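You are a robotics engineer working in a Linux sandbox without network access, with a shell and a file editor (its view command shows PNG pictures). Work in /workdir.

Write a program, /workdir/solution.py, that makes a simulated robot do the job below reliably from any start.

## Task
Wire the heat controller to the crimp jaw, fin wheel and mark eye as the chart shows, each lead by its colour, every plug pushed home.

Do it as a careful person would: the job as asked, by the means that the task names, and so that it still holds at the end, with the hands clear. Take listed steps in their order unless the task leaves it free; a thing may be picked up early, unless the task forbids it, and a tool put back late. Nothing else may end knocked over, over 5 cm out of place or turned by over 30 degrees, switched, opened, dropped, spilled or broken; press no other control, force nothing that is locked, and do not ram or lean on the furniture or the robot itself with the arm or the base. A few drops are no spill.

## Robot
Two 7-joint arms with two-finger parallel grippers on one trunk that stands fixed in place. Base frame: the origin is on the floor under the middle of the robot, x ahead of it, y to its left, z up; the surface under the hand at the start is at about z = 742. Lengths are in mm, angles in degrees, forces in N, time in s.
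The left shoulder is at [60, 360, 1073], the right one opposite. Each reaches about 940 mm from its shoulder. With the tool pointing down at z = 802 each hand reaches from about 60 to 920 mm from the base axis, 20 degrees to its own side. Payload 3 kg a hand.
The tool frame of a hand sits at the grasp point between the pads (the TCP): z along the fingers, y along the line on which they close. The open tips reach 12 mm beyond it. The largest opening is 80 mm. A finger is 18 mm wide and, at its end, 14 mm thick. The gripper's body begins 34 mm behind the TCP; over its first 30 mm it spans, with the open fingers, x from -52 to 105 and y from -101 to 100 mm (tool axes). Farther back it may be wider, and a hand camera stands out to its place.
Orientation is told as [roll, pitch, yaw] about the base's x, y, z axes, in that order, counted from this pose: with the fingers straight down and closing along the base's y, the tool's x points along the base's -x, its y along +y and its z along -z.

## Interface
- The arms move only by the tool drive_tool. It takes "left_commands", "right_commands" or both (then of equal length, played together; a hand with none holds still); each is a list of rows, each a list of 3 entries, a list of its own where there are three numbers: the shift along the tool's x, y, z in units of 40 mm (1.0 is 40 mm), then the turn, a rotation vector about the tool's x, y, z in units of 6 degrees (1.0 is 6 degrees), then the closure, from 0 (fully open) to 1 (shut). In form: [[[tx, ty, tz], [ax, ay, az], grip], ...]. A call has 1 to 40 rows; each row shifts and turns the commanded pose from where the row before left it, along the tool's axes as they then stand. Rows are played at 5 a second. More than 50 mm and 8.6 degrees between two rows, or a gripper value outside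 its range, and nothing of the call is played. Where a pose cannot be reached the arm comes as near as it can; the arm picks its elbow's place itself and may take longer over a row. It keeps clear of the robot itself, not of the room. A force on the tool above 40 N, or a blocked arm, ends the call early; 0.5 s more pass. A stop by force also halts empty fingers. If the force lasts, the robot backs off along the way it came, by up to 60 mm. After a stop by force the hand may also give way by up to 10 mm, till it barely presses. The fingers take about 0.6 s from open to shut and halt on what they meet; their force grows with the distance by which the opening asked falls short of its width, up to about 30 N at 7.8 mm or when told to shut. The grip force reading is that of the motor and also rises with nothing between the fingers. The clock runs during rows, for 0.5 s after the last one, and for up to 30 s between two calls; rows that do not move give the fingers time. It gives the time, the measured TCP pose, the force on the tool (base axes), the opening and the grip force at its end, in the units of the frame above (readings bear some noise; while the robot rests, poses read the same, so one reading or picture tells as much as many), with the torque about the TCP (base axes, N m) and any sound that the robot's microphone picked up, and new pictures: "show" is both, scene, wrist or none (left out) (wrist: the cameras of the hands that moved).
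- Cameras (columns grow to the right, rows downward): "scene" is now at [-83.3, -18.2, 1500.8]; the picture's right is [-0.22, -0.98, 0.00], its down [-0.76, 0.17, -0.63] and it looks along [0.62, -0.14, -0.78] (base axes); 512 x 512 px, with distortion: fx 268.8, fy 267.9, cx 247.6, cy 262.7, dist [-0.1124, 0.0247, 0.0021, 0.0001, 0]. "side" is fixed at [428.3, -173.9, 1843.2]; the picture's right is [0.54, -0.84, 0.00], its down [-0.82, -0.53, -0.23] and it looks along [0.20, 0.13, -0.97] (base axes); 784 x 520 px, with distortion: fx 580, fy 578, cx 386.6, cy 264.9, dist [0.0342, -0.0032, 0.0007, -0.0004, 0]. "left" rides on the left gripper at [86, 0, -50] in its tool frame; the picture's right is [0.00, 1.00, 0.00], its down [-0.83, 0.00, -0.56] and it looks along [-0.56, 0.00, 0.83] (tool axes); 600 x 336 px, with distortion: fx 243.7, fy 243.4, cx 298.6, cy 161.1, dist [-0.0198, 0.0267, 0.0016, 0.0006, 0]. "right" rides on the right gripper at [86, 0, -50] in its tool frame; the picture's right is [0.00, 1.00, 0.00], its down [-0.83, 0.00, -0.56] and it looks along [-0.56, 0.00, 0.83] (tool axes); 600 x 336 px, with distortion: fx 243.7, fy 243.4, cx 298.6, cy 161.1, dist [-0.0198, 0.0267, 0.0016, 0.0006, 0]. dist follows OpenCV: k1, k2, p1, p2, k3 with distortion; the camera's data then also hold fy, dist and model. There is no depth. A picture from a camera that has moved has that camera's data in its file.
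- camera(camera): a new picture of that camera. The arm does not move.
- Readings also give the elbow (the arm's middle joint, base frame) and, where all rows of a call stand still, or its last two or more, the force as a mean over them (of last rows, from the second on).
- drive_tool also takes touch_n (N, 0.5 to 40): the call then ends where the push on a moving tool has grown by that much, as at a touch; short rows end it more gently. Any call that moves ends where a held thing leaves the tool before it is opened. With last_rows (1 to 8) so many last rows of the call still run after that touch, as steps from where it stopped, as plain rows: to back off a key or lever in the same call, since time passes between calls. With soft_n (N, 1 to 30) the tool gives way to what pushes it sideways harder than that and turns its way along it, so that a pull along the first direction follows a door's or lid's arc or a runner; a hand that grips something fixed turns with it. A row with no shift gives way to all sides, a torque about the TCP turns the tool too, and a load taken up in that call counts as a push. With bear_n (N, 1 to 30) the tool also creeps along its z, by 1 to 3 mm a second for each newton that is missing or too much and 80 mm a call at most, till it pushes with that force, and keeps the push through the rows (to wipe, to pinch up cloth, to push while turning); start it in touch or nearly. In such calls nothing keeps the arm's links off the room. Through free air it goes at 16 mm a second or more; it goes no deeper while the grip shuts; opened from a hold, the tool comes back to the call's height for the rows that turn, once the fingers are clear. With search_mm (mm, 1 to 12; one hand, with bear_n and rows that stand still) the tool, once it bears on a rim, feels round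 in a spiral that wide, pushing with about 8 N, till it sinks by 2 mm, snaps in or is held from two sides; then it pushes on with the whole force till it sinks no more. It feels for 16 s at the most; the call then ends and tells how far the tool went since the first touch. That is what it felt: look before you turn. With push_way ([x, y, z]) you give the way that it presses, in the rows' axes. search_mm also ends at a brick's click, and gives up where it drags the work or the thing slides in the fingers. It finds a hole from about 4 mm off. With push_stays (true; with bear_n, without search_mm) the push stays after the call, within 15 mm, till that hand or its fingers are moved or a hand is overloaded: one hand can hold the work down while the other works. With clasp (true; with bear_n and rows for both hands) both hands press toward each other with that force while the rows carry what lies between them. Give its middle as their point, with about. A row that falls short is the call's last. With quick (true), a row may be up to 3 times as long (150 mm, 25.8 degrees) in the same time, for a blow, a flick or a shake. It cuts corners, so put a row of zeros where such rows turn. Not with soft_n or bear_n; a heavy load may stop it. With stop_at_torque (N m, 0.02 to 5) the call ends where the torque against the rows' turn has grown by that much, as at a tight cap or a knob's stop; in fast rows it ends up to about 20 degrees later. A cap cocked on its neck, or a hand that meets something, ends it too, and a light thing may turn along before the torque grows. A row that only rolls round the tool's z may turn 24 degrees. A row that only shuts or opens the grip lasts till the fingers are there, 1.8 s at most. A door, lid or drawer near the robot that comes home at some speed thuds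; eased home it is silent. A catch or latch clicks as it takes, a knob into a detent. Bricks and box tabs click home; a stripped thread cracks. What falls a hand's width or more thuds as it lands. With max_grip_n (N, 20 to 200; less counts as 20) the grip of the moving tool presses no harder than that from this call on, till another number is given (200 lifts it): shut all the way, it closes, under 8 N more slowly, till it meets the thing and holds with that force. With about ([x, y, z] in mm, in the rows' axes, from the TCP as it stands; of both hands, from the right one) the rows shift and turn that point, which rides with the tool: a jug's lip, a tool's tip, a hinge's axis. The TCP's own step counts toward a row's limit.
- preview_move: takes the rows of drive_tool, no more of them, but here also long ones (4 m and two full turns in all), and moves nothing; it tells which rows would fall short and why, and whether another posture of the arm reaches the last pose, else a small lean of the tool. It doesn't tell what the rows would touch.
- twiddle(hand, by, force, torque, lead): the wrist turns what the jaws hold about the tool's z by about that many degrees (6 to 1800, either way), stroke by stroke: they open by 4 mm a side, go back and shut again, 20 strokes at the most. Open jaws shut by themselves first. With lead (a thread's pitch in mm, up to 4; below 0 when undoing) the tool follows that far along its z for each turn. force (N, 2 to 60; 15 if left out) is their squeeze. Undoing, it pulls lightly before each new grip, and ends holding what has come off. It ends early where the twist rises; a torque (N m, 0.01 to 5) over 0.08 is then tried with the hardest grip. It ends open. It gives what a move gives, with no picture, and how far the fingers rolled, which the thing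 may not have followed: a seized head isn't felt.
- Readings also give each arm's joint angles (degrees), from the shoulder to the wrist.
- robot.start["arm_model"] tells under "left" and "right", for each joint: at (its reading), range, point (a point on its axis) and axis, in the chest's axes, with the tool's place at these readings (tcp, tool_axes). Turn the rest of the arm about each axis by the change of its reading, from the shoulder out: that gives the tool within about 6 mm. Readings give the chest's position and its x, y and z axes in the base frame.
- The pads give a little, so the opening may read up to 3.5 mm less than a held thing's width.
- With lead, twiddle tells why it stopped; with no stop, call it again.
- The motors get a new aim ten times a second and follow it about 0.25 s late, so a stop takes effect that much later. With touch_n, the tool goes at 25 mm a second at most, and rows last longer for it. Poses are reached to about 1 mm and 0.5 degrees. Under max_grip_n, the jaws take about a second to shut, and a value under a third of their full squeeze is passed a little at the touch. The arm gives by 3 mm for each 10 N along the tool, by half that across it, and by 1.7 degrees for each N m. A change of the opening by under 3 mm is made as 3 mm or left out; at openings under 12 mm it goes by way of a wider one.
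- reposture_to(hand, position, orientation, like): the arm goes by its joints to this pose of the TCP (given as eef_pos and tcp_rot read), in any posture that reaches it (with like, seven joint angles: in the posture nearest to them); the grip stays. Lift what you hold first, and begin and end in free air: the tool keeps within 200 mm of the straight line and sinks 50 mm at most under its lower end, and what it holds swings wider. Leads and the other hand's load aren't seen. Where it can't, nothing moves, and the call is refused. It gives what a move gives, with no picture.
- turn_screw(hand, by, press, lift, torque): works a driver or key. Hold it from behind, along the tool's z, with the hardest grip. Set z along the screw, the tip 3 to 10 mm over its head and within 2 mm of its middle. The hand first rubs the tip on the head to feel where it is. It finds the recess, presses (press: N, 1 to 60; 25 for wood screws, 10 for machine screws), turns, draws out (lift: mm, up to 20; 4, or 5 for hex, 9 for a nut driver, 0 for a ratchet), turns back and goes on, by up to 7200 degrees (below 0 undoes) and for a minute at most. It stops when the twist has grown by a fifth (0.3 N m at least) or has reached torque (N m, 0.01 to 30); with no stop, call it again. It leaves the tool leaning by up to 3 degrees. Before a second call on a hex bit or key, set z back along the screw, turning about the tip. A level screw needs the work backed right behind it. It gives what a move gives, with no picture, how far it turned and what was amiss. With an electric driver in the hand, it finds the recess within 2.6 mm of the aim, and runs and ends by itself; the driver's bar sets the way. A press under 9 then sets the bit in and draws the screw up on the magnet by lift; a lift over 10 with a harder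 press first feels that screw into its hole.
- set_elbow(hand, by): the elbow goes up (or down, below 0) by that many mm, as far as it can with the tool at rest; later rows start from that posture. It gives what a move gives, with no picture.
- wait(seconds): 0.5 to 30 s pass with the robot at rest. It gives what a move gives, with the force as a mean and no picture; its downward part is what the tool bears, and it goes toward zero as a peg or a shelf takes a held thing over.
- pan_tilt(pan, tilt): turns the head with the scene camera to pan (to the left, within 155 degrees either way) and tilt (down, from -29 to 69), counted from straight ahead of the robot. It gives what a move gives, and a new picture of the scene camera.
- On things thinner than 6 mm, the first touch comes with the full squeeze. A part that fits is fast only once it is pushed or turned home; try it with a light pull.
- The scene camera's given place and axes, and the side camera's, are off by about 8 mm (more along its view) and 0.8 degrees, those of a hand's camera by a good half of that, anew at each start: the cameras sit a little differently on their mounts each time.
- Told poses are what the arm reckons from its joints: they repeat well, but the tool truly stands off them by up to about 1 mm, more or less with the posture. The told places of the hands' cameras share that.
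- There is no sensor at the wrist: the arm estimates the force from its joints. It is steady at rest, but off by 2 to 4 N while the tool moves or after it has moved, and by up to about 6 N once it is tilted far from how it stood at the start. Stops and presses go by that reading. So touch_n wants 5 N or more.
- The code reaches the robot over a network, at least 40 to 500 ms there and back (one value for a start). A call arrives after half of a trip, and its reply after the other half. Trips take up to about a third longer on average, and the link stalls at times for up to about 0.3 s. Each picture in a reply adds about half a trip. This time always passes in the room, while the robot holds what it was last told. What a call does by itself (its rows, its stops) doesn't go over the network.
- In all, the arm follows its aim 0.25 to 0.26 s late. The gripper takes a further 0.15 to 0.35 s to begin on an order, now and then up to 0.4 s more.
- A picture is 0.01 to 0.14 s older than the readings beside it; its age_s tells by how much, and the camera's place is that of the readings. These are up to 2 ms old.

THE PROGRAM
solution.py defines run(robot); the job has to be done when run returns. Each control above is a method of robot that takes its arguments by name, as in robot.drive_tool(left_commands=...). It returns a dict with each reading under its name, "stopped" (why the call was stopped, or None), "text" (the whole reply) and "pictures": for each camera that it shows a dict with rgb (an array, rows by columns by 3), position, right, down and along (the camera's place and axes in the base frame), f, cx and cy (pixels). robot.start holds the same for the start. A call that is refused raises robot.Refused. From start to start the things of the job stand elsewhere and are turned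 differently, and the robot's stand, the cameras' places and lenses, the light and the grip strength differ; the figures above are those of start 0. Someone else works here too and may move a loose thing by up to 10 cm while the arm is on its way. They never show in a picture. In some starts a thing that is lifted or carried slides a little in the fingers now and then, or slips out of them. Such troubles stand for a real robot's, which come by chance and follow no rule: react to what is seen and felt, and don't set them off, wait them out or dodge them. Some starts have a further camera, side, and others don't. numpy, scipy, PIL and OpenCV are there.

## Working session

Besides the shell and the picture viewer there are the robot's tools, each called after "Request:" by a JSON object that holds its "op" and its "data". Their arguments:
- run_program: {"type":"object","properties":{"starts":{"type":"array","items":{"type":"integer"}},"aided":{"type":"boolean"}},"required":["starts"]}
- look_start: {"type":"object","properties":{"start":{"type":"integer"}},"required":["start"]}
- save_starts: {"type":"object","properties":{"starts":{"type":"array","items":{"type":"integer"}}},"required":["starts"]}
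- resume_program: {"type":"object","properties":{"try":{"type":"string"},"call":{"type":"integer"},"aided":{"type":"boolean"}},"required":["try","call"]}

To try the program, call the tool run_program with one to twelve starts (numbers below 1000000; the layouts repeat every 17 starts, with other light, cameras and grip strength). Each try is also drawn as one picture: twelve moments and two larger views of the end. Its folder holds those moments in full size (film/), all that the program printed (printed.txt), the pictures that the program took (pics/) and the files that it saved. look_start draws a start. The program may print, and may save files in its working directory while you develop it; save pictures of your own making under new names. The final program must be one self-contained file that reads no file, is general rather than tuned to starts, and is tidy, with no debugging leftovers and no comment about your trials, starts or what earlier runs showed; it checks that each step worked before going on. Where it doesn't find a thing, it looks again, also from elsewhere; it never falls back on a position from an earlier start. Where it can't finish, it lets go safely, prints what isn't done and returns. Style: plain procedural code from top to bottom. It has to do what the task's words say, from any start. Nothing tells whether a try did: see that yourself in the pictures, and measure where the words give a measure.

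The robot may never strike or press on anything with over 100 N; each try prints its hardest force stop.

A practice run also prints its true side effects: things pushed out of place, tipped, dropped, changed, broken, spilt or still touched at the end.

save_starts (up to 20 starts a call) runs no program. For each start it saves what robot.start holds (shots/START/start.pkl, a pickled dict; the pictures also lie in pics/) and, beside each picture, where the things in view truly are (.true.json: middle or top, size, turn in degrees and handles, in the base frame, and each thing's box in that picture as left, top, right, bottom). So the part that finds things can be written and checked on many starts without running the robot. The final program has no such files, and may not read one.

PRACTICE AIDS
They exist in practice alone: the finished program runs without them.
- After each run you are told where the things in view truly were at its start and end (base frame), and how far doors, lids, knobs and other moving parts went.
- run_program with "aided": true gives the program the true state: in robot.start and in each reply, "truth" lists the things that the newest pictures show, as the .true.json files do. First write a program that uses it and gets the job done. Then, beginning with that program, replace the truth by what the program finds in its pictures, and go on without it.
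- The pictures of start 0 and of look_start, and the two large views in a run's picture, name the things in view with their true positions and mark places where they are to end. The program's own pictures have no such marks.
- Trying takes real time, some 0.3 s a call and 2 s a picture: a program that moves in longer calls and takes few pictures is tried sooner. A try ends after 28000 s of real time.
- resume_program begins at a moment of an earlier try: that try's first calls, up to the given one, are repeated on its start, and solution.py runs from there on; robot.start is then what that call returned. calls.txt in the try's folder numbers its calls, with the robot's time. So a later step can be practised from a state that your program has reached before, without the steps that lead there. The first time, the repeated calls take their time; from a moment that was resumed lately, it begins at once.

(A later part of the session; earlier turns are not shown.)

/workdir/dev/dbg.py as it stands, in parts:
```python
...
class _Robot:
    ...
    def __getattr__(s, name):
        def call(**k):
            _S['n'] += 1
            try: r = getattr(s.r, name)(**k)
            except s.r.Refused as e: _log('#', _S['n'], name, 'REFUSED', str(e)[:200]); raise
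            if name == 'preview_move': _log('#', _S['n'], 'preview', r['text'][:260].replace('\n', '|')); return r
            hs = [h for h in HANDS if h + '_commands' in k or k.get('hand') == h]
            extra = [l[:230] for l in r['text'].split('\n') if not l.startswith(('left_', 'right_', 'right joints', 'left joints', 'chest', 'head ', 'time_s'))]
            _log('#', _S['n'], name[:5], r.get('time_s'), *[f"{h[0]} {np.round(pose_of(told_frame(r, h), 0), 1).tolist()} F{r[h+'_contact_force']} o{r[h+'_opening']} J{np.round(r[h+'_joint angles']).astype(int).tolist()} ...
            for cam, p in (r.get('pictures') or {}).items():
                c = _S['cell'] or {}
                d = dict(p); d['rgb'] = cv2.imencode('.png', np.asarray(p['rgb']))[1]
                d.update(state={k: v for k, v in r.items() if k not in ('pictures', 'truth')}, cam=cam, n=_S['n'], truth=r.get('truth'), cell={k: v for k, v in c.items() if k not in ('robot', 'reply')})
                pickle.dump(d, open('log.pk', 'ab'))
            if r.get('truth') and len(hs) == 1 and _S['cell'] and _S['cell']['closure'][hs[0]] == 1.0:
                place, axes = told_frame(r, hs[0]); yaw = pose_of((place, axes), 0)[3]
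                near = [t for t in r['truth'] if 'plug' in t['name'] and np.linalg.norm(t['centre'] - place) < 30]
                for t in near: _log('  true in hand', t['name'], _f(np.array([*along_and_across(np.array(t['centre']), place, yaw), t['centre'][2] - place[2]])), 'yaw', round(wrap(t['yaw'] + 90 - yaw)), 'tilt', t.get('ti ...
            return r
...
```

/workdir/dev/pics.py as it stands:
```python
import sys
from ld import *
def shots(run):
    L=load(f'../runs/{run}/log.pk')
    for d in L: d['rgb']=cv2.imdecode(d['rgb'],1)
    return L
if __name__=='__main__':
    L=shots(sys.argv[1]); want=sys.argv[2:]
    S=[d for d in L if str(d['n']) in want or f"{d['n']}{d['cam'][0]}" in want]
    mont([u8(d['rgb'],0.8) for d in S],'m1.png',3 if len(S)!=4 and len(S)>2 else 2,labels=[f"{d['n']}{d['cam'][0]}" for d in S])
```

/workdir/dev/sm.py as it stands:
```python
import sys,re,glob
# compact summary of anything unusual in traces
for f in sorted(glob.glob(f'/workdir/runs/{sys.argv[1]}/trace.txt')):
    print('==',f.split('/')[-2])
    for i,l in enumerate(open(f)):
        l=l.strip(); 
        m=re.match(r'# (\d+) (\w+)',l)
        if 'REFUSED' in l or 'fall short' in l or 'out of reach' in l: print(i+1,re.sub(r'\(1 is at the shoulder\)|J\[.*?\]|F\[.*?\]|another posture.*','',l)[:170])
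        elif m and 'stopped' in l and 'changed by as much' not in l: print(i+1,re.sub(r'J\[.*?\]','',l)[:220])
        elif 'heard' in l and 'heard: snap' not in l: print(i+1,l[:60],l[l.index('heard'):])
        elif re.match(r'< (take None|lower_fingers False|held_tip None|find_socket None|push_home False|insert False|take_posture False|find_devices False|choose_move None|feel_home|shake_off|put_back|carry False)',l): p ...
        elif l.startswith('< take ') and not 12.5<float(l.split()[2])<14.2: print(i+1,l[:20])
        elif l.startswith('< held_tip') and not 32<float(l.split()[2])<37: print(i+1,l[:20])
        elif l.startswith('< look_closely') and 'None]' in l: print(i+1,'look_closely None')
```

```bash
cd /workdir/dev; grep -A3 "> feel_home" ../runs/009_start13/trace.txt | grep -v "^--\|> feel" | sed 's/J\[[^]]*\]//; s/cpu.*//; s/true in hand//' | cut -c1-330 | head -18; python sm.py 009_start13 | grep -v "push_home\|feel_home" | cut -c1-170; grep "set_e" ../runs/009_start13/trace.txt | head -5 | cut -c1-200; grep -c "set_e" ../runs/009_start13/trace.txt;  grep -c "repos" ../runs/009_start13/trace.txt; python top.py 009_start13
```

```text
       # 73 drive 231.6 r [766.6,-36.7,800.8,-10.7,44.5] F[-1.1,-2.1,1.2] o13.5  the right tool went since the first touch: [11.6, -3.5, -3.4] heard: snap stopped in row 3 (right hand): it sank and bears again, or is held from two sides; the commanded pose is now the measured one
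          green plug [8.5, -0.3, -7.8] yaw 0 tilt 90
     < feel_home True 
       # 116 drive 351.9 r [683.0,-481.2,801.4,-11.2,42.6] F[-0.3,-1.5,4.4] o13.5  the right tool went since the first touch: [12.6, -2.4, -3.3] heard: snap stopped in row 3 (right hand): it sank and bears again, or is held from two sides; the commanded pose is now the measured one
          orange plug [7.0, -0.6, -8.4] yaw -1 tilt 91
     < feel_home True 
       # 136 drive 417.6 r [673.4,-532.9,802.3,-10.8,44.4] F[-1.9,-2.1,3.2] o13.5  the right tool went since the first touch: [12.0, -2.1, -3.3] heard: snap stopped in row 3 (right hand): it sank and bears again, or is held from two sides; the commanded pose is now the measured one
          blue plug [6.7, -0.2, -9.3] yaw 0 tilt 90
     < feel_home True 
       # 156 drive 474.2 r [714.7,-320.7,803.1,-10.9,45.3] F[-4.9,-1.9,2.0] o13.5  the right tool went since the first touch: [10.8, -1.8, -1.1] heard: snap stopped in row 3 (right hand): it sank and bears again, or is held from two sides; the commanded pose is now the measured one
          blue plug [5.3, -0.7, -9.1] yaw 0 tilt 89
     < feel_home True 
       # 176 drive 536.7 r [705.6,-364.3,801.6,-11.0,43.5] F[-2.3,-1.0,3.1] o13.5  the right tool went since the first touch: [12.2, -2.4, -3.9] heard: snap stopped in row 3 (right hand): it sank and bears again, or is held from two sides; the commanded pose is now the measured one
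          orange plug [6.4, -0.5, -8.6] yaw -1 tilt 91
     < feel_home True 
       # 197 drive 605.6 r [729.8,-232.0,802.5,-10.7,44.1] F[-1.4,-0.3,1.7] o13.5  the right tool went since the first touch: [11.7, -3.3, -3.1] heard: snap stopped in row 3 (right hand): it sank and bears again, or is held from two sides; the commanded pose is now the measured one
          red plug [7.3, -0.4, -9.5] yaw 0 tilt 90
     < feel_home True 
== 009_start13
69 < take 3.00 cpu0.0
99 < take 3.30 cpu0.0
151 # 73 drive 231.6 r [766.6,-36.7,800.8,-10.7,44.5] F[-1.1,-2.1,1.2] o13.5  the right tool went since the first touch: [11.6, -3.5, -3.4] heard: snap stopped in row 3 (
256 # 116 drive 351.9 r [683.0,-481.2,801.4,-11.2,42.6] F[-0.3,-1.5,4.4] o13.5  the right tool went since the first touch: [12.6, -2.4, -3.3] heard: snap stopped in row 3
306 # 136 drive 417.6 r [673.4,-532.9,802.3,-10.8,44.4] F[-1.9,-2.1,3.2] o13.5  the right tool went since the first touch: [12.0, -2.1, -3.3] heard: snap stopped in row 3
356 # 156 drive 474.2 r [714.7,-320.7,803.1,-10.9,45.3] F[-4.9,-1.9,2.0] o13.5  the right tool went since the first touch: [10.8, -1.8, -1.1] heard: snap stopped in row 3
406 # 176 drive 536.7 r [705.6,-364.3,801.6,-11.0,43.5] F[-2.3,-1.0,3.1] o13.5  the right tool went since the first touch: [12.2, -2.4, -3.9] heard: snap stopped in row 3
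458 # 197 drive 605.6 r [729.8,-232.0,802.5,-10.7,44.1] F[-1.4,-0.3,1.7] o13.5  the right tool went since the first touch: [11.7, -3.3, -3.1] heard: snap stopped in row 3
486 < take 3.30 cpu0.0
516 < take 3.00 cpu0.0
628 # 275 drive 813.4 r [722.8,-276.7,803.6,-10.8,43.2] F[-0.5,-2.1,3.3] o13.5  the right tool went since the first touch: [11.9, -2.1, -1.9] heard: snap stopped in row 3
678 # 295 drive 870.4 r [653.9,-634.5,802.9,-11.5,44.7] F[-4.7,-1.2,3.6] o13.5  the right tool went since the first touch: [12.1, -1.2, -2.9] heard: snap stopped in row 3
 # 10 set_e 44.3 l [559.6,519.2,994.0,35.0,19.9] F[1.3,0.2,-1.9] o79.9 J[-104,76,102,136,-90,80,-110]
   # 12 set_e 48.8 r [524.2,-477.9,871.4,-10.7,26.7] F[0.0,-2.4,1.1] o79.9 J[-109,70,82,147,-110,52,-121]
 # 25 set_e 81.0 r [602.7,-396.6,963.6,-10.8,22.1] F[0.8,0.0,3.1] o26.4 J[-90,75,96,135,-95,72,-120]
 # 77 set_e 241.5 r [612.2,-356.5,964.2,-10.8,22.3] F[0.6,-0.7,2.3] o25.7 J[-84,74,95,133,-95,72,-116]
 # 120 set_e 361.3 r [612.5,-356.7,962.5,-11.0,22.0] F[-0.5,-1.2,3.0] o26.4 J[-84,73,95,133,-94,72,-116]
12
2
16
```

View /workdir/dev/m1.png

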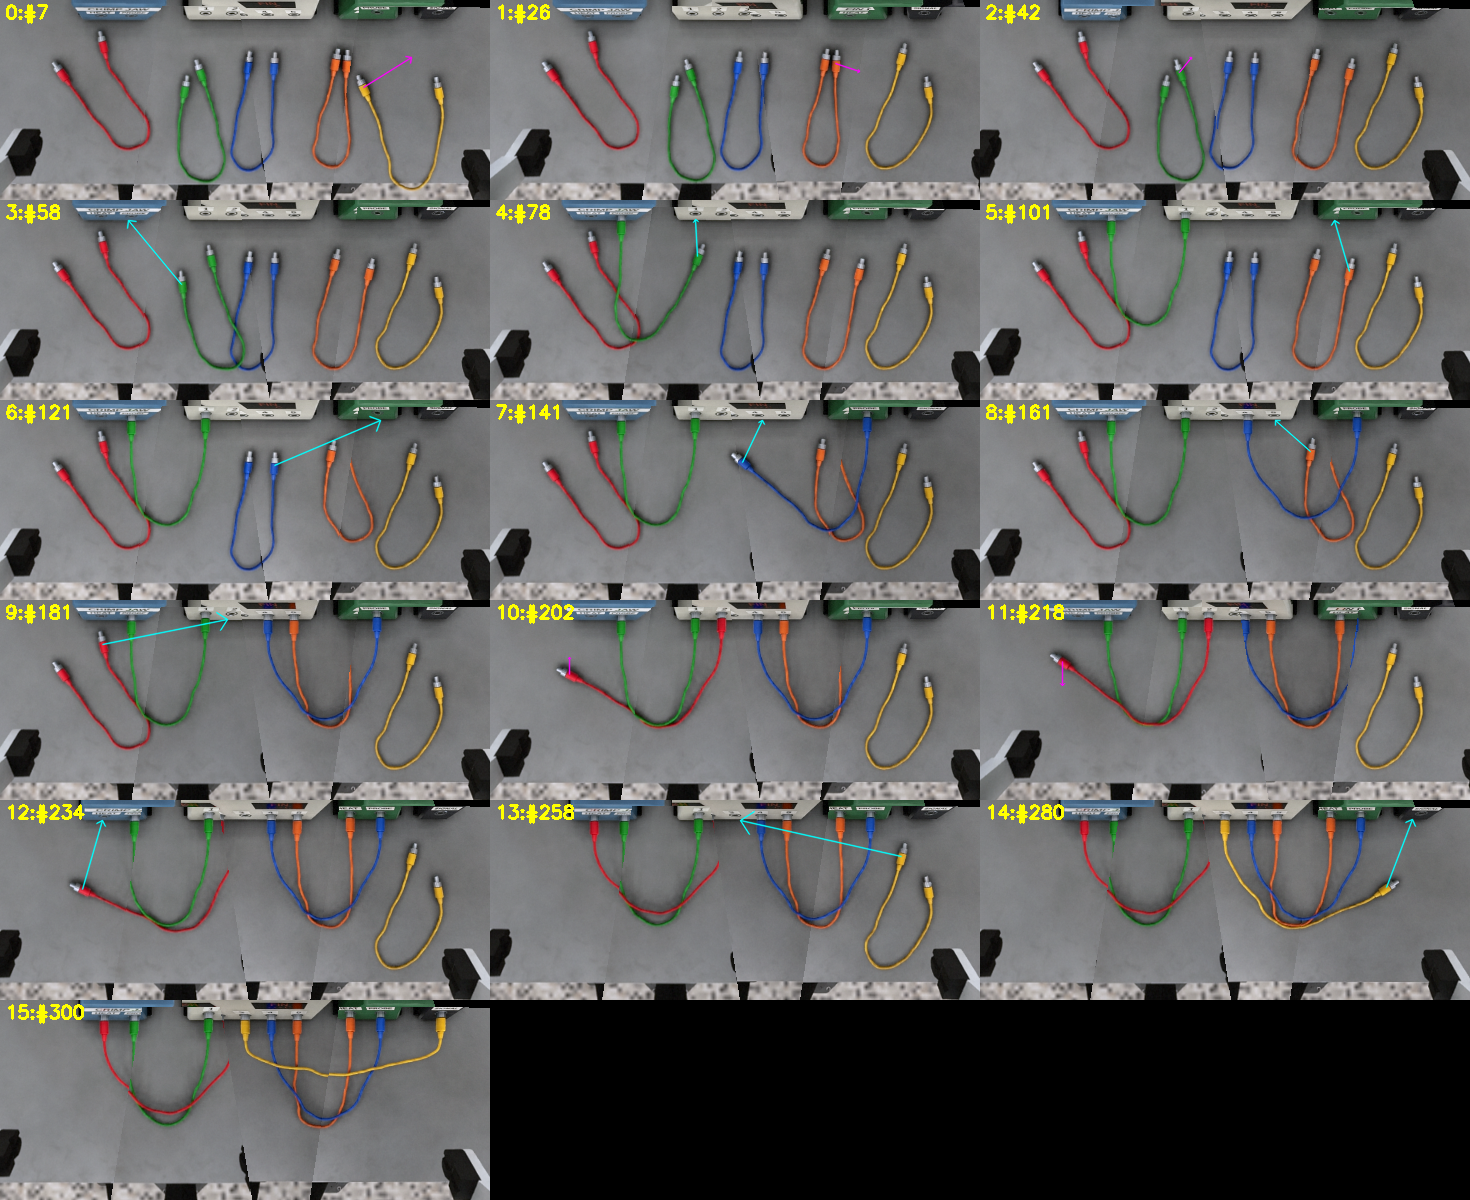

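```bash
cd /workdir/dev && cat build.sh && wc -l src/*.py && cat src/10_head.py src/20_geom.py
```

```text
#!/bin/sh
cd /workdir/dev; if [ "$1" = clean ]; then cat src/*.py > ../solution.py; else cat src/*.py dbg.py > ../solution.py; fi; python -m py_compile ../solution.py && wc -l ../solution.py
   26 src/10_head.py
  155 src/20_geom.py
  174 src/30_dev.py
  194 src/35_leads.py
  151 src/38_move.py
  106 src/40_grip.py
  180 src/45_plan.py
  101 src/55_look.py
  333 src/60_job.py
 1420 total
"""Wires the heat controller to the crimp jaw, the fin wheel and the mark eye.

Lengths are in mm, angles in degrees, forces in N; places are in the base frame.
"""
import cv2
import numpy as np
from scipy.ndimage import map_coordinates
from scipy.optimize import least_squares, minimize
from scipy.spatial import cKDTree
from scipy.spatial.transform import Rotation

HANDS = ("left", "right")
SIDE = {"left": 1.0, "right": -1.0}
SHOULDERS = np.array([[60.0, 360.0, 0.0], [60.0, -360.0, 0.0]])
UP = np.array([0.0, 0.0, 1.0])
TOOL_DOWN = np.diag([-1.0, 1.0, -1.0])

# The wiring chart: a lead's colour, and the two sockets that it joins.
CHART = {
    "green": (("controller", "1"), ("crimp jaw", "probe")),
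    "red": (("controller", "2"), ("crimp jaw", "heat")),
    "yellow": (("controller", "3"), ("mark eye", "signal")),
    "blue": (("controller", "4"), ("fin wheel", "probe")),
    "orange": (("controller", "5"), ("fin wheel", "heat")),
}
COLOURS = tuple(CHART)


# ---------------------------------------------------------------- geometry

def turn(axis, angle):
    return Rotation.from_euler(axis, angle, degrees=True).as_matrix()


def ahead(yaw):
    return np.array([np.cos(np.radians(yaw)), np.sin(np.radians(yaw)), 0.0])


def rightward(yaw):
    return ahead(yaw - 90.0)


def bearing(vector):
    return float(np.degrees(np.arctan2(vector[1], vector[0])))


def wrap(angle):
    return (angle + 180.0) % 360.0 - 180.0


def ramp(value, low, high):
    return np.clip((value - low) / (high - low), 0.0, 1.0)


def pose_at(place, yaw, tilt):
    """A hand's pose: its camera is on the side toward yaw, and its fingers lean that way by tilt."""
    return np.array([*place, yaw, tilt], float)


def shifted(pose, shift):
    return pose + np.append(shift, (0.0, 0.0))


def frame_of(pose):
    return pose[:3], turn("z", pose[3]) @ turn("y", -pose[4]) @ TOOL_DOWN @ turn("z", 180.0)


def pose_of(frame, near_yaw):
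    place, axes = frame
    yaw = near_yaw + wrap(bearing(axes[:, 1]) + 90.0 - near_yaw)
    return pose_at(place, yaw, np.degrees(np.arctan2(axes[:, 2] @ ahead(yaw), -axes[2, 2])))


def poses_along(start, goals, stride, swing):
    """Steps that lead from start through the goals, none longer than stride or turning by more than swing."""
    poses = []
    for goal in goals:
        change = goal - start
        count = int(np.ceil(max(np.linalg.norm(change[:3]) / stride, np.hypot(*change[3:]) / swing, 0.5)))
        poses.extend(np.linspace(start, goal, count + 1)[1:])
        start = goal
    return poses


def along_and_across(points, place, yaw):
    return (points - place) @ ahead(yaw), (points - place) @ rightward(yaw)


def told_frame(reply, hand):
    axes = Rotation.from_euler("xyz", reply[hand + "_tcp_rot"], degrees=True).as_matrix() @ TOOL_DOWN
    return np.array(reply[hand + "_eef_pos"], float), axes


def angle_between(axes, other):
    return float(np.degrees(Rotation.from_matrix(axes.T @ other).magnitude()))


# ---------------------------------------------------------------- pictures

def make_view(picture, mount_error=(0.0, 0.0, 0.0)):
    """A picture with its camera; mount_error is given in the camera's own axes."""
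    left, _, right = np.linalg.svd(np.array([picture["right"], picture["down"], picture["along"]], float))
    axes = left @ right
    rgb = np.asarray(picture["rgb"], np.float32)
    return {"rgb": rgb, "log": np.log(rgb.mean(axis=2) + 12.0), "axes": axes,
            "place": np.array(picture["position"], float) + np.asarray(mount_error) @ axes,
            "focal": np.array([picture["f"], picture.get("fy", picture["f"])]),
            "centre": np.array([picture["cx"], picture["cy"]]),
            "dist": np.array(picture.get("dist", np.zeros(5)), float)}


def project(view, points):
    """The pixels of points, and whether they lie in the picture."""
    local = (points - view["place"]) @ view["axes"].T
    depth = np.maximum(local[..., 2], 1.0)
    x, y = np.clip(local[..., 0] / depth, -3, 3), np.clip(local[..., 1] / depth, -3, 3)
    k1, k2, p1, p2, k3 = view["dist"]
    r = x * x + y * y
    gain = 1 + r * (k1 + r * (k2 + r * k3))
    u = view["focal"][0] * (x * gain + 2 * p1 * x * y + p2 * (r + 2 * x * x)) + view["centre"][0]
    v = view["focal"][1] * (y * gain + p1 * (r + 2 * y * y) + 2 * p2 * x * y) + view["centre"][1]
    height, width = view["log"].shape
    return u, v, (local[..., 2] > 1) & (u >= 0) & (v >= 0) & (u <= width - 1) & (v <= height - 1)


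def sample(view, image, points):
    u, v, _ = project(view, points)
    return map_coordinates(image, [v, u], order=1, mode="nearest")


def plane_grid(origin, across, along, columns, rows):
    return origin + columns[None, :, None] * across + rows[:, None, None] * along


def rectify(view, image, grid):
    """The image as it falls on a grid of points, and which of them are in the picture."""
    u, v, inside = project(view, grid)
    return cv2.remap(image, u.astype(np.float32), v.astype(np.float32), cv2.INTER_LINEAR,
                     borderMode=cv2.BORDER_REPLICATE), inside


def blur(image, sigma):
    return cv2.GaussianBlur(image, (0, 0), sigma)


def finger_edges(opening):
    """Points on the fingers' edges (tool axes), with the way to their brighter side and a weight."""
    edges = (((9, 8.75, -3.5), (9, 8.75, 9.0), (0, 1, 0), 1.0),
             ((6, 8.0, -4.9), (-7, 8.0, -4.9), (0, 0.55, -0.83), 1.0),
             ((9, 13.75, -3.5), (9, 13.75, 9.0), (0, -1, 0), 0.5),
             ((9, 16.0, -6.0), (9, 22.5, -15.6), (0, -0.83, -0.55), 0.5),
             ((9, 9.7, 10.6), (9, 12.8, 10.6), (0, 0, -1), 0.3))
    points, ways, weights = [], [], []
    for side in (1, -1):
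        mirror = np.array([1, side, 1])
        for first, last, way, weight in edges:
            points.append((np.linspace(first, last, 8) + [0, opening / 2, 0]) * mirror)
            ways.append(np.tile(way * mirror, (8, 1)))
            weights.append(np.full(8, weight))
    return np.concatenate(points), np.concatenate(ways), np.concatenate(weights)


def find_mount_error(reply, hand):
    """How far a hand's camera stands off its told place, from where its fingers show, and the fit's contrast."""
    view = make_view(reply["pictures"][hand])
    place, axes = told_frame(reply, hand)
    points, ways, weights = finger_edges(reply[hand + "_opening"])
    points, ways = place + points @ axes.T, ways @ axes.T

    def contrast(errors, image, reach):
        moved = points - (errors @ view["axes"])[..., None, :]
        step = sample(view, image, moved + reach * ways) - sample(view, image, moved - reach * ways)
        return np.tanh(step / 1.5) @ weights / weights.sum()

    span = np.arange(-14.0, 14.1, 1.0)
    errors = np.stack(np.meshgrid(span, span, 2 * span), axis=-1).reshape(-1, 3)
    error = errors[np.argmax(contrast(errors, blur(view["log"], 1.2), 1.3))]
    image = blur(view["log"], 0.8)
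    fit = minimize(lambda e: -contrast(e, image, 0.5), error, method="Nelder-Mead",
                   options={"initial_simplex": error + np.vstack([np.zeros(3), 0.7 * np.eye(3)]), "xatol": 0.02})
    return fit.x, float(contrast(fit.x, image, 1.3))
```

```bash
cd /workdir/dev && cat src/60_job.py
```

```text
# ---------------------------------------------------------------- handling a plug

def look_closely(cell, hand, plug):
    """Holds the camera over a plug. Gives the sight and the plug in it, or None if it isn't there any more."""
    right, out, _ = row_measures(cell, plug["place"] - 20.0 * ahead(plug["yaw"]))
    hover = pose_at(row_place(cell, right, max(out + 25.0, 85.0), 125.0), cell["yaw"], 27.0)
    way = [shifted(hover, 70.0 * UP), hover]
    if not drive(cell, {hand: way}, opening=FULL_OPENING, look=True):
        travel(cell, hand, shifted(hover, 90.0 * UP))
        drive(cell, {hand: way}, look=True)
    sight = read_bench(cell, hand)
    lower_elbow(cell, hand)
    near = [other for other in sight["plugs"]
            if other["colour"] == plug["colour"] and np.linalg.norm(other["place"] - plug["place"]) < 30.0]
    return sight, min(near, key=lambda other: np.linalg.norm(other["place"] - plug["place"]) - 60.0 * other["score"],
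                      default=None)


def approach(cell, hand, grip):
    """The poses from where the hand is to just above a grip."""
    here, above = cell["pose"][hand], shifted(grip, 26.0 * UP)
    for height in (70.0, 110.0, 170.0):
        way = [shifted(here, max(grip[2] + height - here[2], 0.0) * UP), shifted(grip, height * UP), above]
        if clearance(cell, [here] + way) > 4.0:
            break
    return way


def lower_fingers(cell, hand, grip, feel, slack):
    """Lowers the open fingers to a grip, by way of the bench if they are to feel for it.

    Tells whether they got there, or were stopped by no more than the slack above it.
    """
    drop = fingertip_drop(grip[4])
    spare = grip[2] - drop - cell["bench"]
    doubt = 2.0 if cell["felt"] else 4.0
    goal = shifted(grip, -(spare + doubt + 2.5) * UP) if feel else grip
    if drive(cell, {hand: [goal]}, stride=3.0, touch_n=6.5):
        return not feel
    level = cell["frame"][hand][0][2] - drop
    if not cell["reply"]["stopped"] or level > cell["bench"] + max(doubt, spare + slack):
        return False
    if level > cell["bench"] + doubt:
        return True
    if feel and hand not in cell["felt"]:
        cell["felt"][hand] = level
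        cell["bench"] = float(np.mean(list(cell["felt"].values())))
    return drive(cell, {hand: [pose_at((*grip[:2], level + drop + spare), *grip[3:])]})


def take(cell, hand, plug, grip, opening, hold=None):
    """Grips a plug, or its cable at a hold, after a last look. Gives the opening then, or None."""
    drive(cell, {hand: approach(cell, hand, grip)}, opening=opening, stride=25.0, look=True)
    if np.linalg.norm(cell["frame"][hand][0] - grip[:3] - 26.0 * UP) > 4.0:
        return None
    view = view_of(cell, hand)
    mask = lead_masks(view, *cell["colours"][hand], slack=8.0)[plug["colour"]]
    if opening == CABLE_OPENING:
        across = np.arange(-8.0, 8.1, 0.5)
        strip = plane_grid(np.append(grip[:2], cell["bench"] + 3.0), rightward(grip[3]), ahead(grip[3]), across, np.arange(-6.0, 6.1))
        shares = sample(view, mask, strip).mean(axis=0)
        if shares.sum() < 4.0:
            return None
        grip = shifted(grip, np.average(across, weights=shares) * rightward(grip[3]))
    else:
        seen = fit_plug(view, mask, plug["place"])
        turned = wrap(seen["yaw"] - plug["yaw"])
        if seen["score"] < 0.7 or abs(turned) > 12.0 or np.linalg.norm(seen["place"] - plug["place"]) > 7.0:
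            return None
        grip = grip + np.append(seen["place"] - plug["place"], (turned, 0.0))
    if abs(cell["reply"][hand + "_opening"] - opening) > 2.0:
        set_opening(cell, hand, opening)
    drive(cell, {hand: [shifted(grip, 17.0 * UP)]})
    if not lower_fingers(cell, hand, grip, hand not in cell["felt"] or opening == CABLE_OPENING, 4.5 if hold else 1.0):
        return None
    return set_opening(cell, hand, 0.0)


def let_go(cell, hand, opening):
    """Opens the fingers and draws them up clear; where a cable catches on them, goes back and slips out from under it."""
    for _ in range(3):
        set_opening(cell, hand, opening)
        here, idle = cell["pose"][hand], np.array(cell["reply"][hand + "_contact_force"])
        back = 15.0 * (row_measures(cell, here[:3])[1] < 60.0) * ahead(cell["yaw"])
        way = [shifted(here, 18.0 * UP), shifted(here, max(cell["bench"] + 110.0 - here[2], 30.0) * UP - back)]
        if drive(cell, {hand: way}, stride=5.0, touch_n=9.0) or not cell["reply"]["stopped"]:
            return
        pull = (cell["reply"][hand + "_contact_force"] - idle) * [1.0, 1.0, 0.0]
        eased = shifted(here, 25.0 * pull / (np.linalg.norm(pull) + 1.0))
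        drive(cell, {hand: [eased if clearance(cell, [here, eased]) > 3.0 else here]}, stride=5.0, touch_n=9.0)
        opening = 60.0


def lay_down(cell, hand, opening):
    """Lowers what the hand holds onto the bench under it and lets go."""
    here = cell["pose"][hand]
    low = pose_at((*here[:2], cell["bench"] + fingertip_drop(here[4]) + 2.0), *here[3:])
    drive(cell, {hand: [low]}, stride=4.0, touch_n=7.0)
    let_go(cell, hand, opening)


def holds_something(cell, hand):
    return cell["reply"][hand + "_opening"] > 1.5


def carry(cell, hand, way, look=False):
    """Carries what the hand holds along a way, and tells whether it got there; if it is held back, it gives way a little."""
    start = cell["pose"][hand]
    if drive(cell, {hand: way}, stride=12.0, look=look, touch_n=13.0) and holds_something(cell, hand):
        return True
    if holds_something(cell, hand):
        here = cell["pose"][hand]
        back = np.append(start[:2] - here[:2], 0.0)
        eased = shifted(here, back * min(45.0 / (np.linalg.norm(back) + 1.0), 1.0))
        if clearance(cell, [here, eased]) > 3.0:
            drive(cell, {hand: [eased]}, stride=12.0, touch_n=13.0)
    return False


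def put_back(cell, hand, grip, opening):
    """Lays what the hand still holds down: where it is if there is room, else where it was taken."""
    if not holds_something(cell, hand):
        let_go(cell, hand, 40.0)
        return
    here = cell["pose"][hand]
    if row_measures(cell, here[:3])[1] < 100.0 or clearance(cell, [here, np.append(here[:2], np.append(grip[2], here[3:]))]) < 4.0:
        height = max(here[2], grip[2] + CARRY_RISE)
        drive(cell, {hand: [shifted(here, (height - here[2]) * UP), shifted(grip, (height - grip[2]) * UP)]},
              stride=12.0, touch_n=13.0)
    lay_down(cell, hand, opening)


def shift_plug(cell, hand, plug, way):
    """Moves a plug in one of the shifting ways. Tells whether it did."""
    width = take(cell, hand, plug, way["grip"], way["opening"], way["hold"])
    if width is None or not (1.5 < width < 6.0 if way["opening"] == CABLE_OPENING else 9.0 < width < 15.2):
        let_go(cell, hand, way["opening"] + 3.0)
        return False
    opening = 42.0 if way["opening"] == CABLE_OPENING else 26.0
    if not carry(cell, hand, way["carry"]):
        put_back(cell, hand, way["grip"], 42.0)
        return False
    lay_down(cell, hand, opening)
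    return True


def held_tip(cell, hand, view, colour):
    """How far the held plug's tip stands before the TCP, or None if the picture doesn't show it held."""
    mask = lead_masks(view, *cell["colours"][hand], slack=8.0)[colour]
    place, axes = cell["frame"][hand]
    yaw, backs = pose_of((place, axes), cell["yaw"])[3], np.arange(-4.0, 18.0, 0.25)
    along, across = np.meshgrid(np.arange(-5.75, 6.0, 0.5), np.arange(-3.0, 3.1, 1.0))
    edge = place + (PLUG_RADIUS - GRIP_RISE) * UP + (along[..., None] + 7.0) * ahead(yaw) + across[..., None] * rightward(yaw)
    steps = [(sample(view, mask, edge + back * ahead(yaw)) * -np.sign(along)).mean() * 2 for back in backs]
    return PLUG_TIP + backs[np.argmax(steps)] if max(steps) > 0.4 else None


def heard_snap(cell):
    return "snap" in str(cell["reply"].get("heard"))


def ease_off(cell, hand):
    """Takes the push off a hand that presses toward the devices."""
    forward = ahead(cell["yaw"])
    ahead_by = (cell["pose"][hand][:3] - cell["frame"][hand][0]) @ forward
    if ahead_by > 1.0:
        drive(cell, {hand: [shifted(cell["pose"][hand], (1.0 - ahead_by) * forward)]}, stride=4.0, pressing=True)


def push_home(cell, hand, entry):
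    """Pushes the held plug in from the pose where its tip is level with the face. Tells whether it snapped in."""
    forward, travel_in = ahead(cell["yaw"]), PLUG_TIP - SEATED_DEPTH
    idle = np.array(cell["reply"][hand + "_contact_force"])
    for depth in np.arange(2.0, travel_in + 16.0, 2.5):
        stopped = not drive(cell, {hand: [shifted(entry, depth * forward)]}, stride=2.0, pressing=True)
        sunk = (cell["frame"][hand][0] - entry[:3]) @ forward
        force = (idle - cell["reply"][hand + "_contact_force"]) @ forward
        if heard_snap(cell):
            return True
        if stopped or force > 31.0 or (force > 9.0 and sunk < 1.5) or sunk > travel_in + 4.0:
            break
    return False


def feel_home(cell, hand):
    """Feels round for the hole with a plug that bears on the rim, and pushes on. Tells whether it snapped in."""
    way = cell["frame"][hand][1].T @ ahead(cell["yaw"])
    note_reply(cell, cell["robot"].drive_tool(**{hand + "_commands": [[[0, 0, 0], [0, 0, 0], 1.0]] * 3},
                                              bear_n=28.0, search_mm=6.0, push_way=way.tolist()))
    cell["aim"][hand], cell["pose"][hand] = cell["frame"][hand], pose_of(cell["frame"][hand], cell["yaw"])
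    return heard_snap(cell)


def insert(cell, hand, colour, socket, height):
    """Lines the held plug up with its socket and pushes it home. Tells whether it is home."""
    forward, before = ahead(cell["yaw"]), cell["pose"][hand]
    view = view_of(cell, hand)
    tip = held_tip(cell, hand, view, colour)
    mouth = find_socket(cell, view, socket, np.append(socket_place(cell, socket)[:2], height - GRIP_RISE))
    if tip is None or mouth is None or not 12.0 < cell["reply"][hand + "_opening"] < 15.0 or not 31.8 < tip < 41.0:
        return False
    entry = pose_at(mouth - tip * forward + GRIP_RISE * UP, cell["yaw"], WORK_TILT)
    near = shifted(entry, -5.0 * forward)
    if drive(cell, {hand: [shifted(entry, -14.0 * forward), near]}, stride=5.0, touch_n=10.0):
        miss = near[:3] - cell["frame"][hand][0]
        home = push_home(cell, hand, shifted(entry, 0.6 * (miss - (miss @ forward) * forward) + TEST_OFF * UP))
        ease_off(cell, hand)
        if home or feel_home(cell, hand):
            cell["seated"][socket] = mouth - SEATED_DEPTH * forward
            return True
    drive(cell, {hand: [shifted(cell["pose"][hand], -22.0 * forward), before]}, stride=6.0)
    return False


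TEST_OFF = 3.0


def plug_in(cell, hand, plug, socket):
    """Takes a plug from the bench and pushes it home in the socket. Tells whether it did."""
    width = take(cell, hand, plug, grip_pose(cell, plug), PLUG_OPENING)
    if width is None or not 12.0 < width < 15.0:
        let_go(cell, hand, PLUG_OPENING + 3.0)
        note_failure(cell, plug["colour"], plug["place"], "plug")
        return False
    grip, height = cell["pose"][hand], cell["frame"][hand][0][2] + SOCKET_HEIGHT - PLUG_RADIUS
    way = carry_way(cell, grip, socket)
    if way and carry(cell, hand, way, look=True) and insert(cell, hand, plug["colour"], socket, height):
        let_go(cell, hand, 26.0)
        return True
    put_back(cell, hand, grip, 26.0)
    note_failure(cell, plug["colour"], plug["place"], "plug", 0.5)
    return False


def shake_off(cell, hand):
    """Frees a hand of a lead that hangs on a finger: down to the bench, then sideways out from under it."""
    right = row_measures(cell, cell["pose"][hand][:3])[0]
    low = pose_at(row_place(cell, right, 200.0, 24.0), cell["yaw"], 15.0)
    drive(cell, {hand: [shifted(low, 150.0 * UP), low]}, opening=25.0, stride=12.0, touch_n=9.0)
    low = cell["pose"][hand]
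    set_opening(cell, hand, FULL_OPENING)
    drive(cell, {hand: [shifted(low, side * rightward(cell["yaw"])) for side in (-35.0, 35.0, 0.0)]}, stride=12.0, touch_n=9.0)
    let_go(cell, hand, FULL_OPENING)
    travel(cell, hand, survey_pose(cell, hand, 0))


# ---------------------------------------------------------------- the job

def attempt(cell, hand, plug, socket, spot):
    """Has one hand plug a plug in, or move it to the spot if one is given. Tells whether the other hand need not try."""
    sight, seen = look_closely(cell, hand, plug)
    if seen is None:
        note_failure(cell, plug["colour"], plug["place"], "look")
        return True
    if spot is None:
        if not ready_to_plug(cell, sight, seen, socket):
            note_failure(cell, plug["colour"], plug["place"], "plug")
            return True
        grip = grip_pose(cell, seen)
        way = approach(cell, hand, grip) + [grip] + carry_way(cell, grip, socket) + [socket_pose(cell, socket, -16.0)]
        if not in_reach(cell, hand, way):
            return False
        plug_in(cell, hand, seen, socket)
        return True
    for way, _ in zip(shifting_ways(cell, sight, seen, spot), range(14)):
        if in_reach(cell, hand, approach(cell, hand, way["grip"]) + [way["grip"]] + way["carry"] + [way["laid"]]):
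            shift_plug(cell, hand, seen, way)
            note_failure(cell, plug["colour"], way["hold"]["place"], "hold")
            return True
    return False


def work_on(cell, plug, socket, spot):
    """Makes a move with the nearer hand, or else with the other one if that isn't too far from its side."""
    sides = np.array([plug["place"][1], (spot["place"] if spot else socket_place(cell, socket))[1]])
    cell["shifts"][plug["colour"]] += spot is not None
    for rank, hand in enumerate(sorted(HANDS, key=lambda hand: -SIDE[hand] * sides.mean())):
        if rank == 0 or (SIDE[hand] * sides).min() > -220.0:
            idle = HANDS[1 - HANDS.index(hand)]
            travel(cell, idle, rest_pose(cell, idle))
            settled = attempt(cell, hand, plug, socket, spot)
            travel(cell, hand, survey_pose(cell, hand, 0))
            if settled:
                return
    note_failure(cell, plug["colour"], plug["place"], "look" if spot else "plug")


def wire_all(cell):
    """Surveys the bench and makes one move, again and again, till every plug is seated or the rounds are used up."""
    for hand in HANDS:
        take_posture(cell, hand, shifted(survey_pose(cell, hand, 0), 25.0 * UP))
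    for _ in range(ROUNDS):
        sights = survey_bench(cell)
        laden = [hand for hand in HANDS if hangs_on_hand(sights[hand])]
        for hand in laden:
            shake_off(cell, hand)
        if laden:
            continue
        sights = sights["left"] + sights["right"]
        for colour, sockets in CHART.items():
            for socket in sockets:
                if socket in cell["seated"] and not still_seated(cell, sights, colour, socket):
                    print("not seen", socket)
        if len(cell["seated"]) == 10:
            return
        move = choose_move(cell, merge_sights(sights))
        if move is None:
            note_failure(cell, None, np.zeros(3), "look")
        else:
            work_on(cell, *move)


ROUNDS = 32


def run(robot):
    cell = {"robot": robot, "frame": {}, "closure": dict.fromkeys(HANDS, 0.0), "mount": {},
            "seated": {}, "felt": {}, "failures": [], "shifts": dict.fromkeys(COLOURS, 0)}
    note_reply(cell, robot.start)
    cell["aim"] = dict(cell["frame"])
    cell["pose"] = {hand: pose_of(cell["frame"][hand], 180.0) for hand in HANDS}
    if not find_devices(cell):
        print("Not done: the devices were not found, so no lead is plugged in.")
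        return
    wire_all(cell)
    for hand in HANDS:
        travel(cell, hand, rest_pose(cell, hand))
    for colour, sockets in CHART.items():
        for socket in sockets:
            if socket not in cell["seated"]:
                print(f"Not done: the {colour} lead is not plugged into {socket[0]} {socket[1]}.")
```

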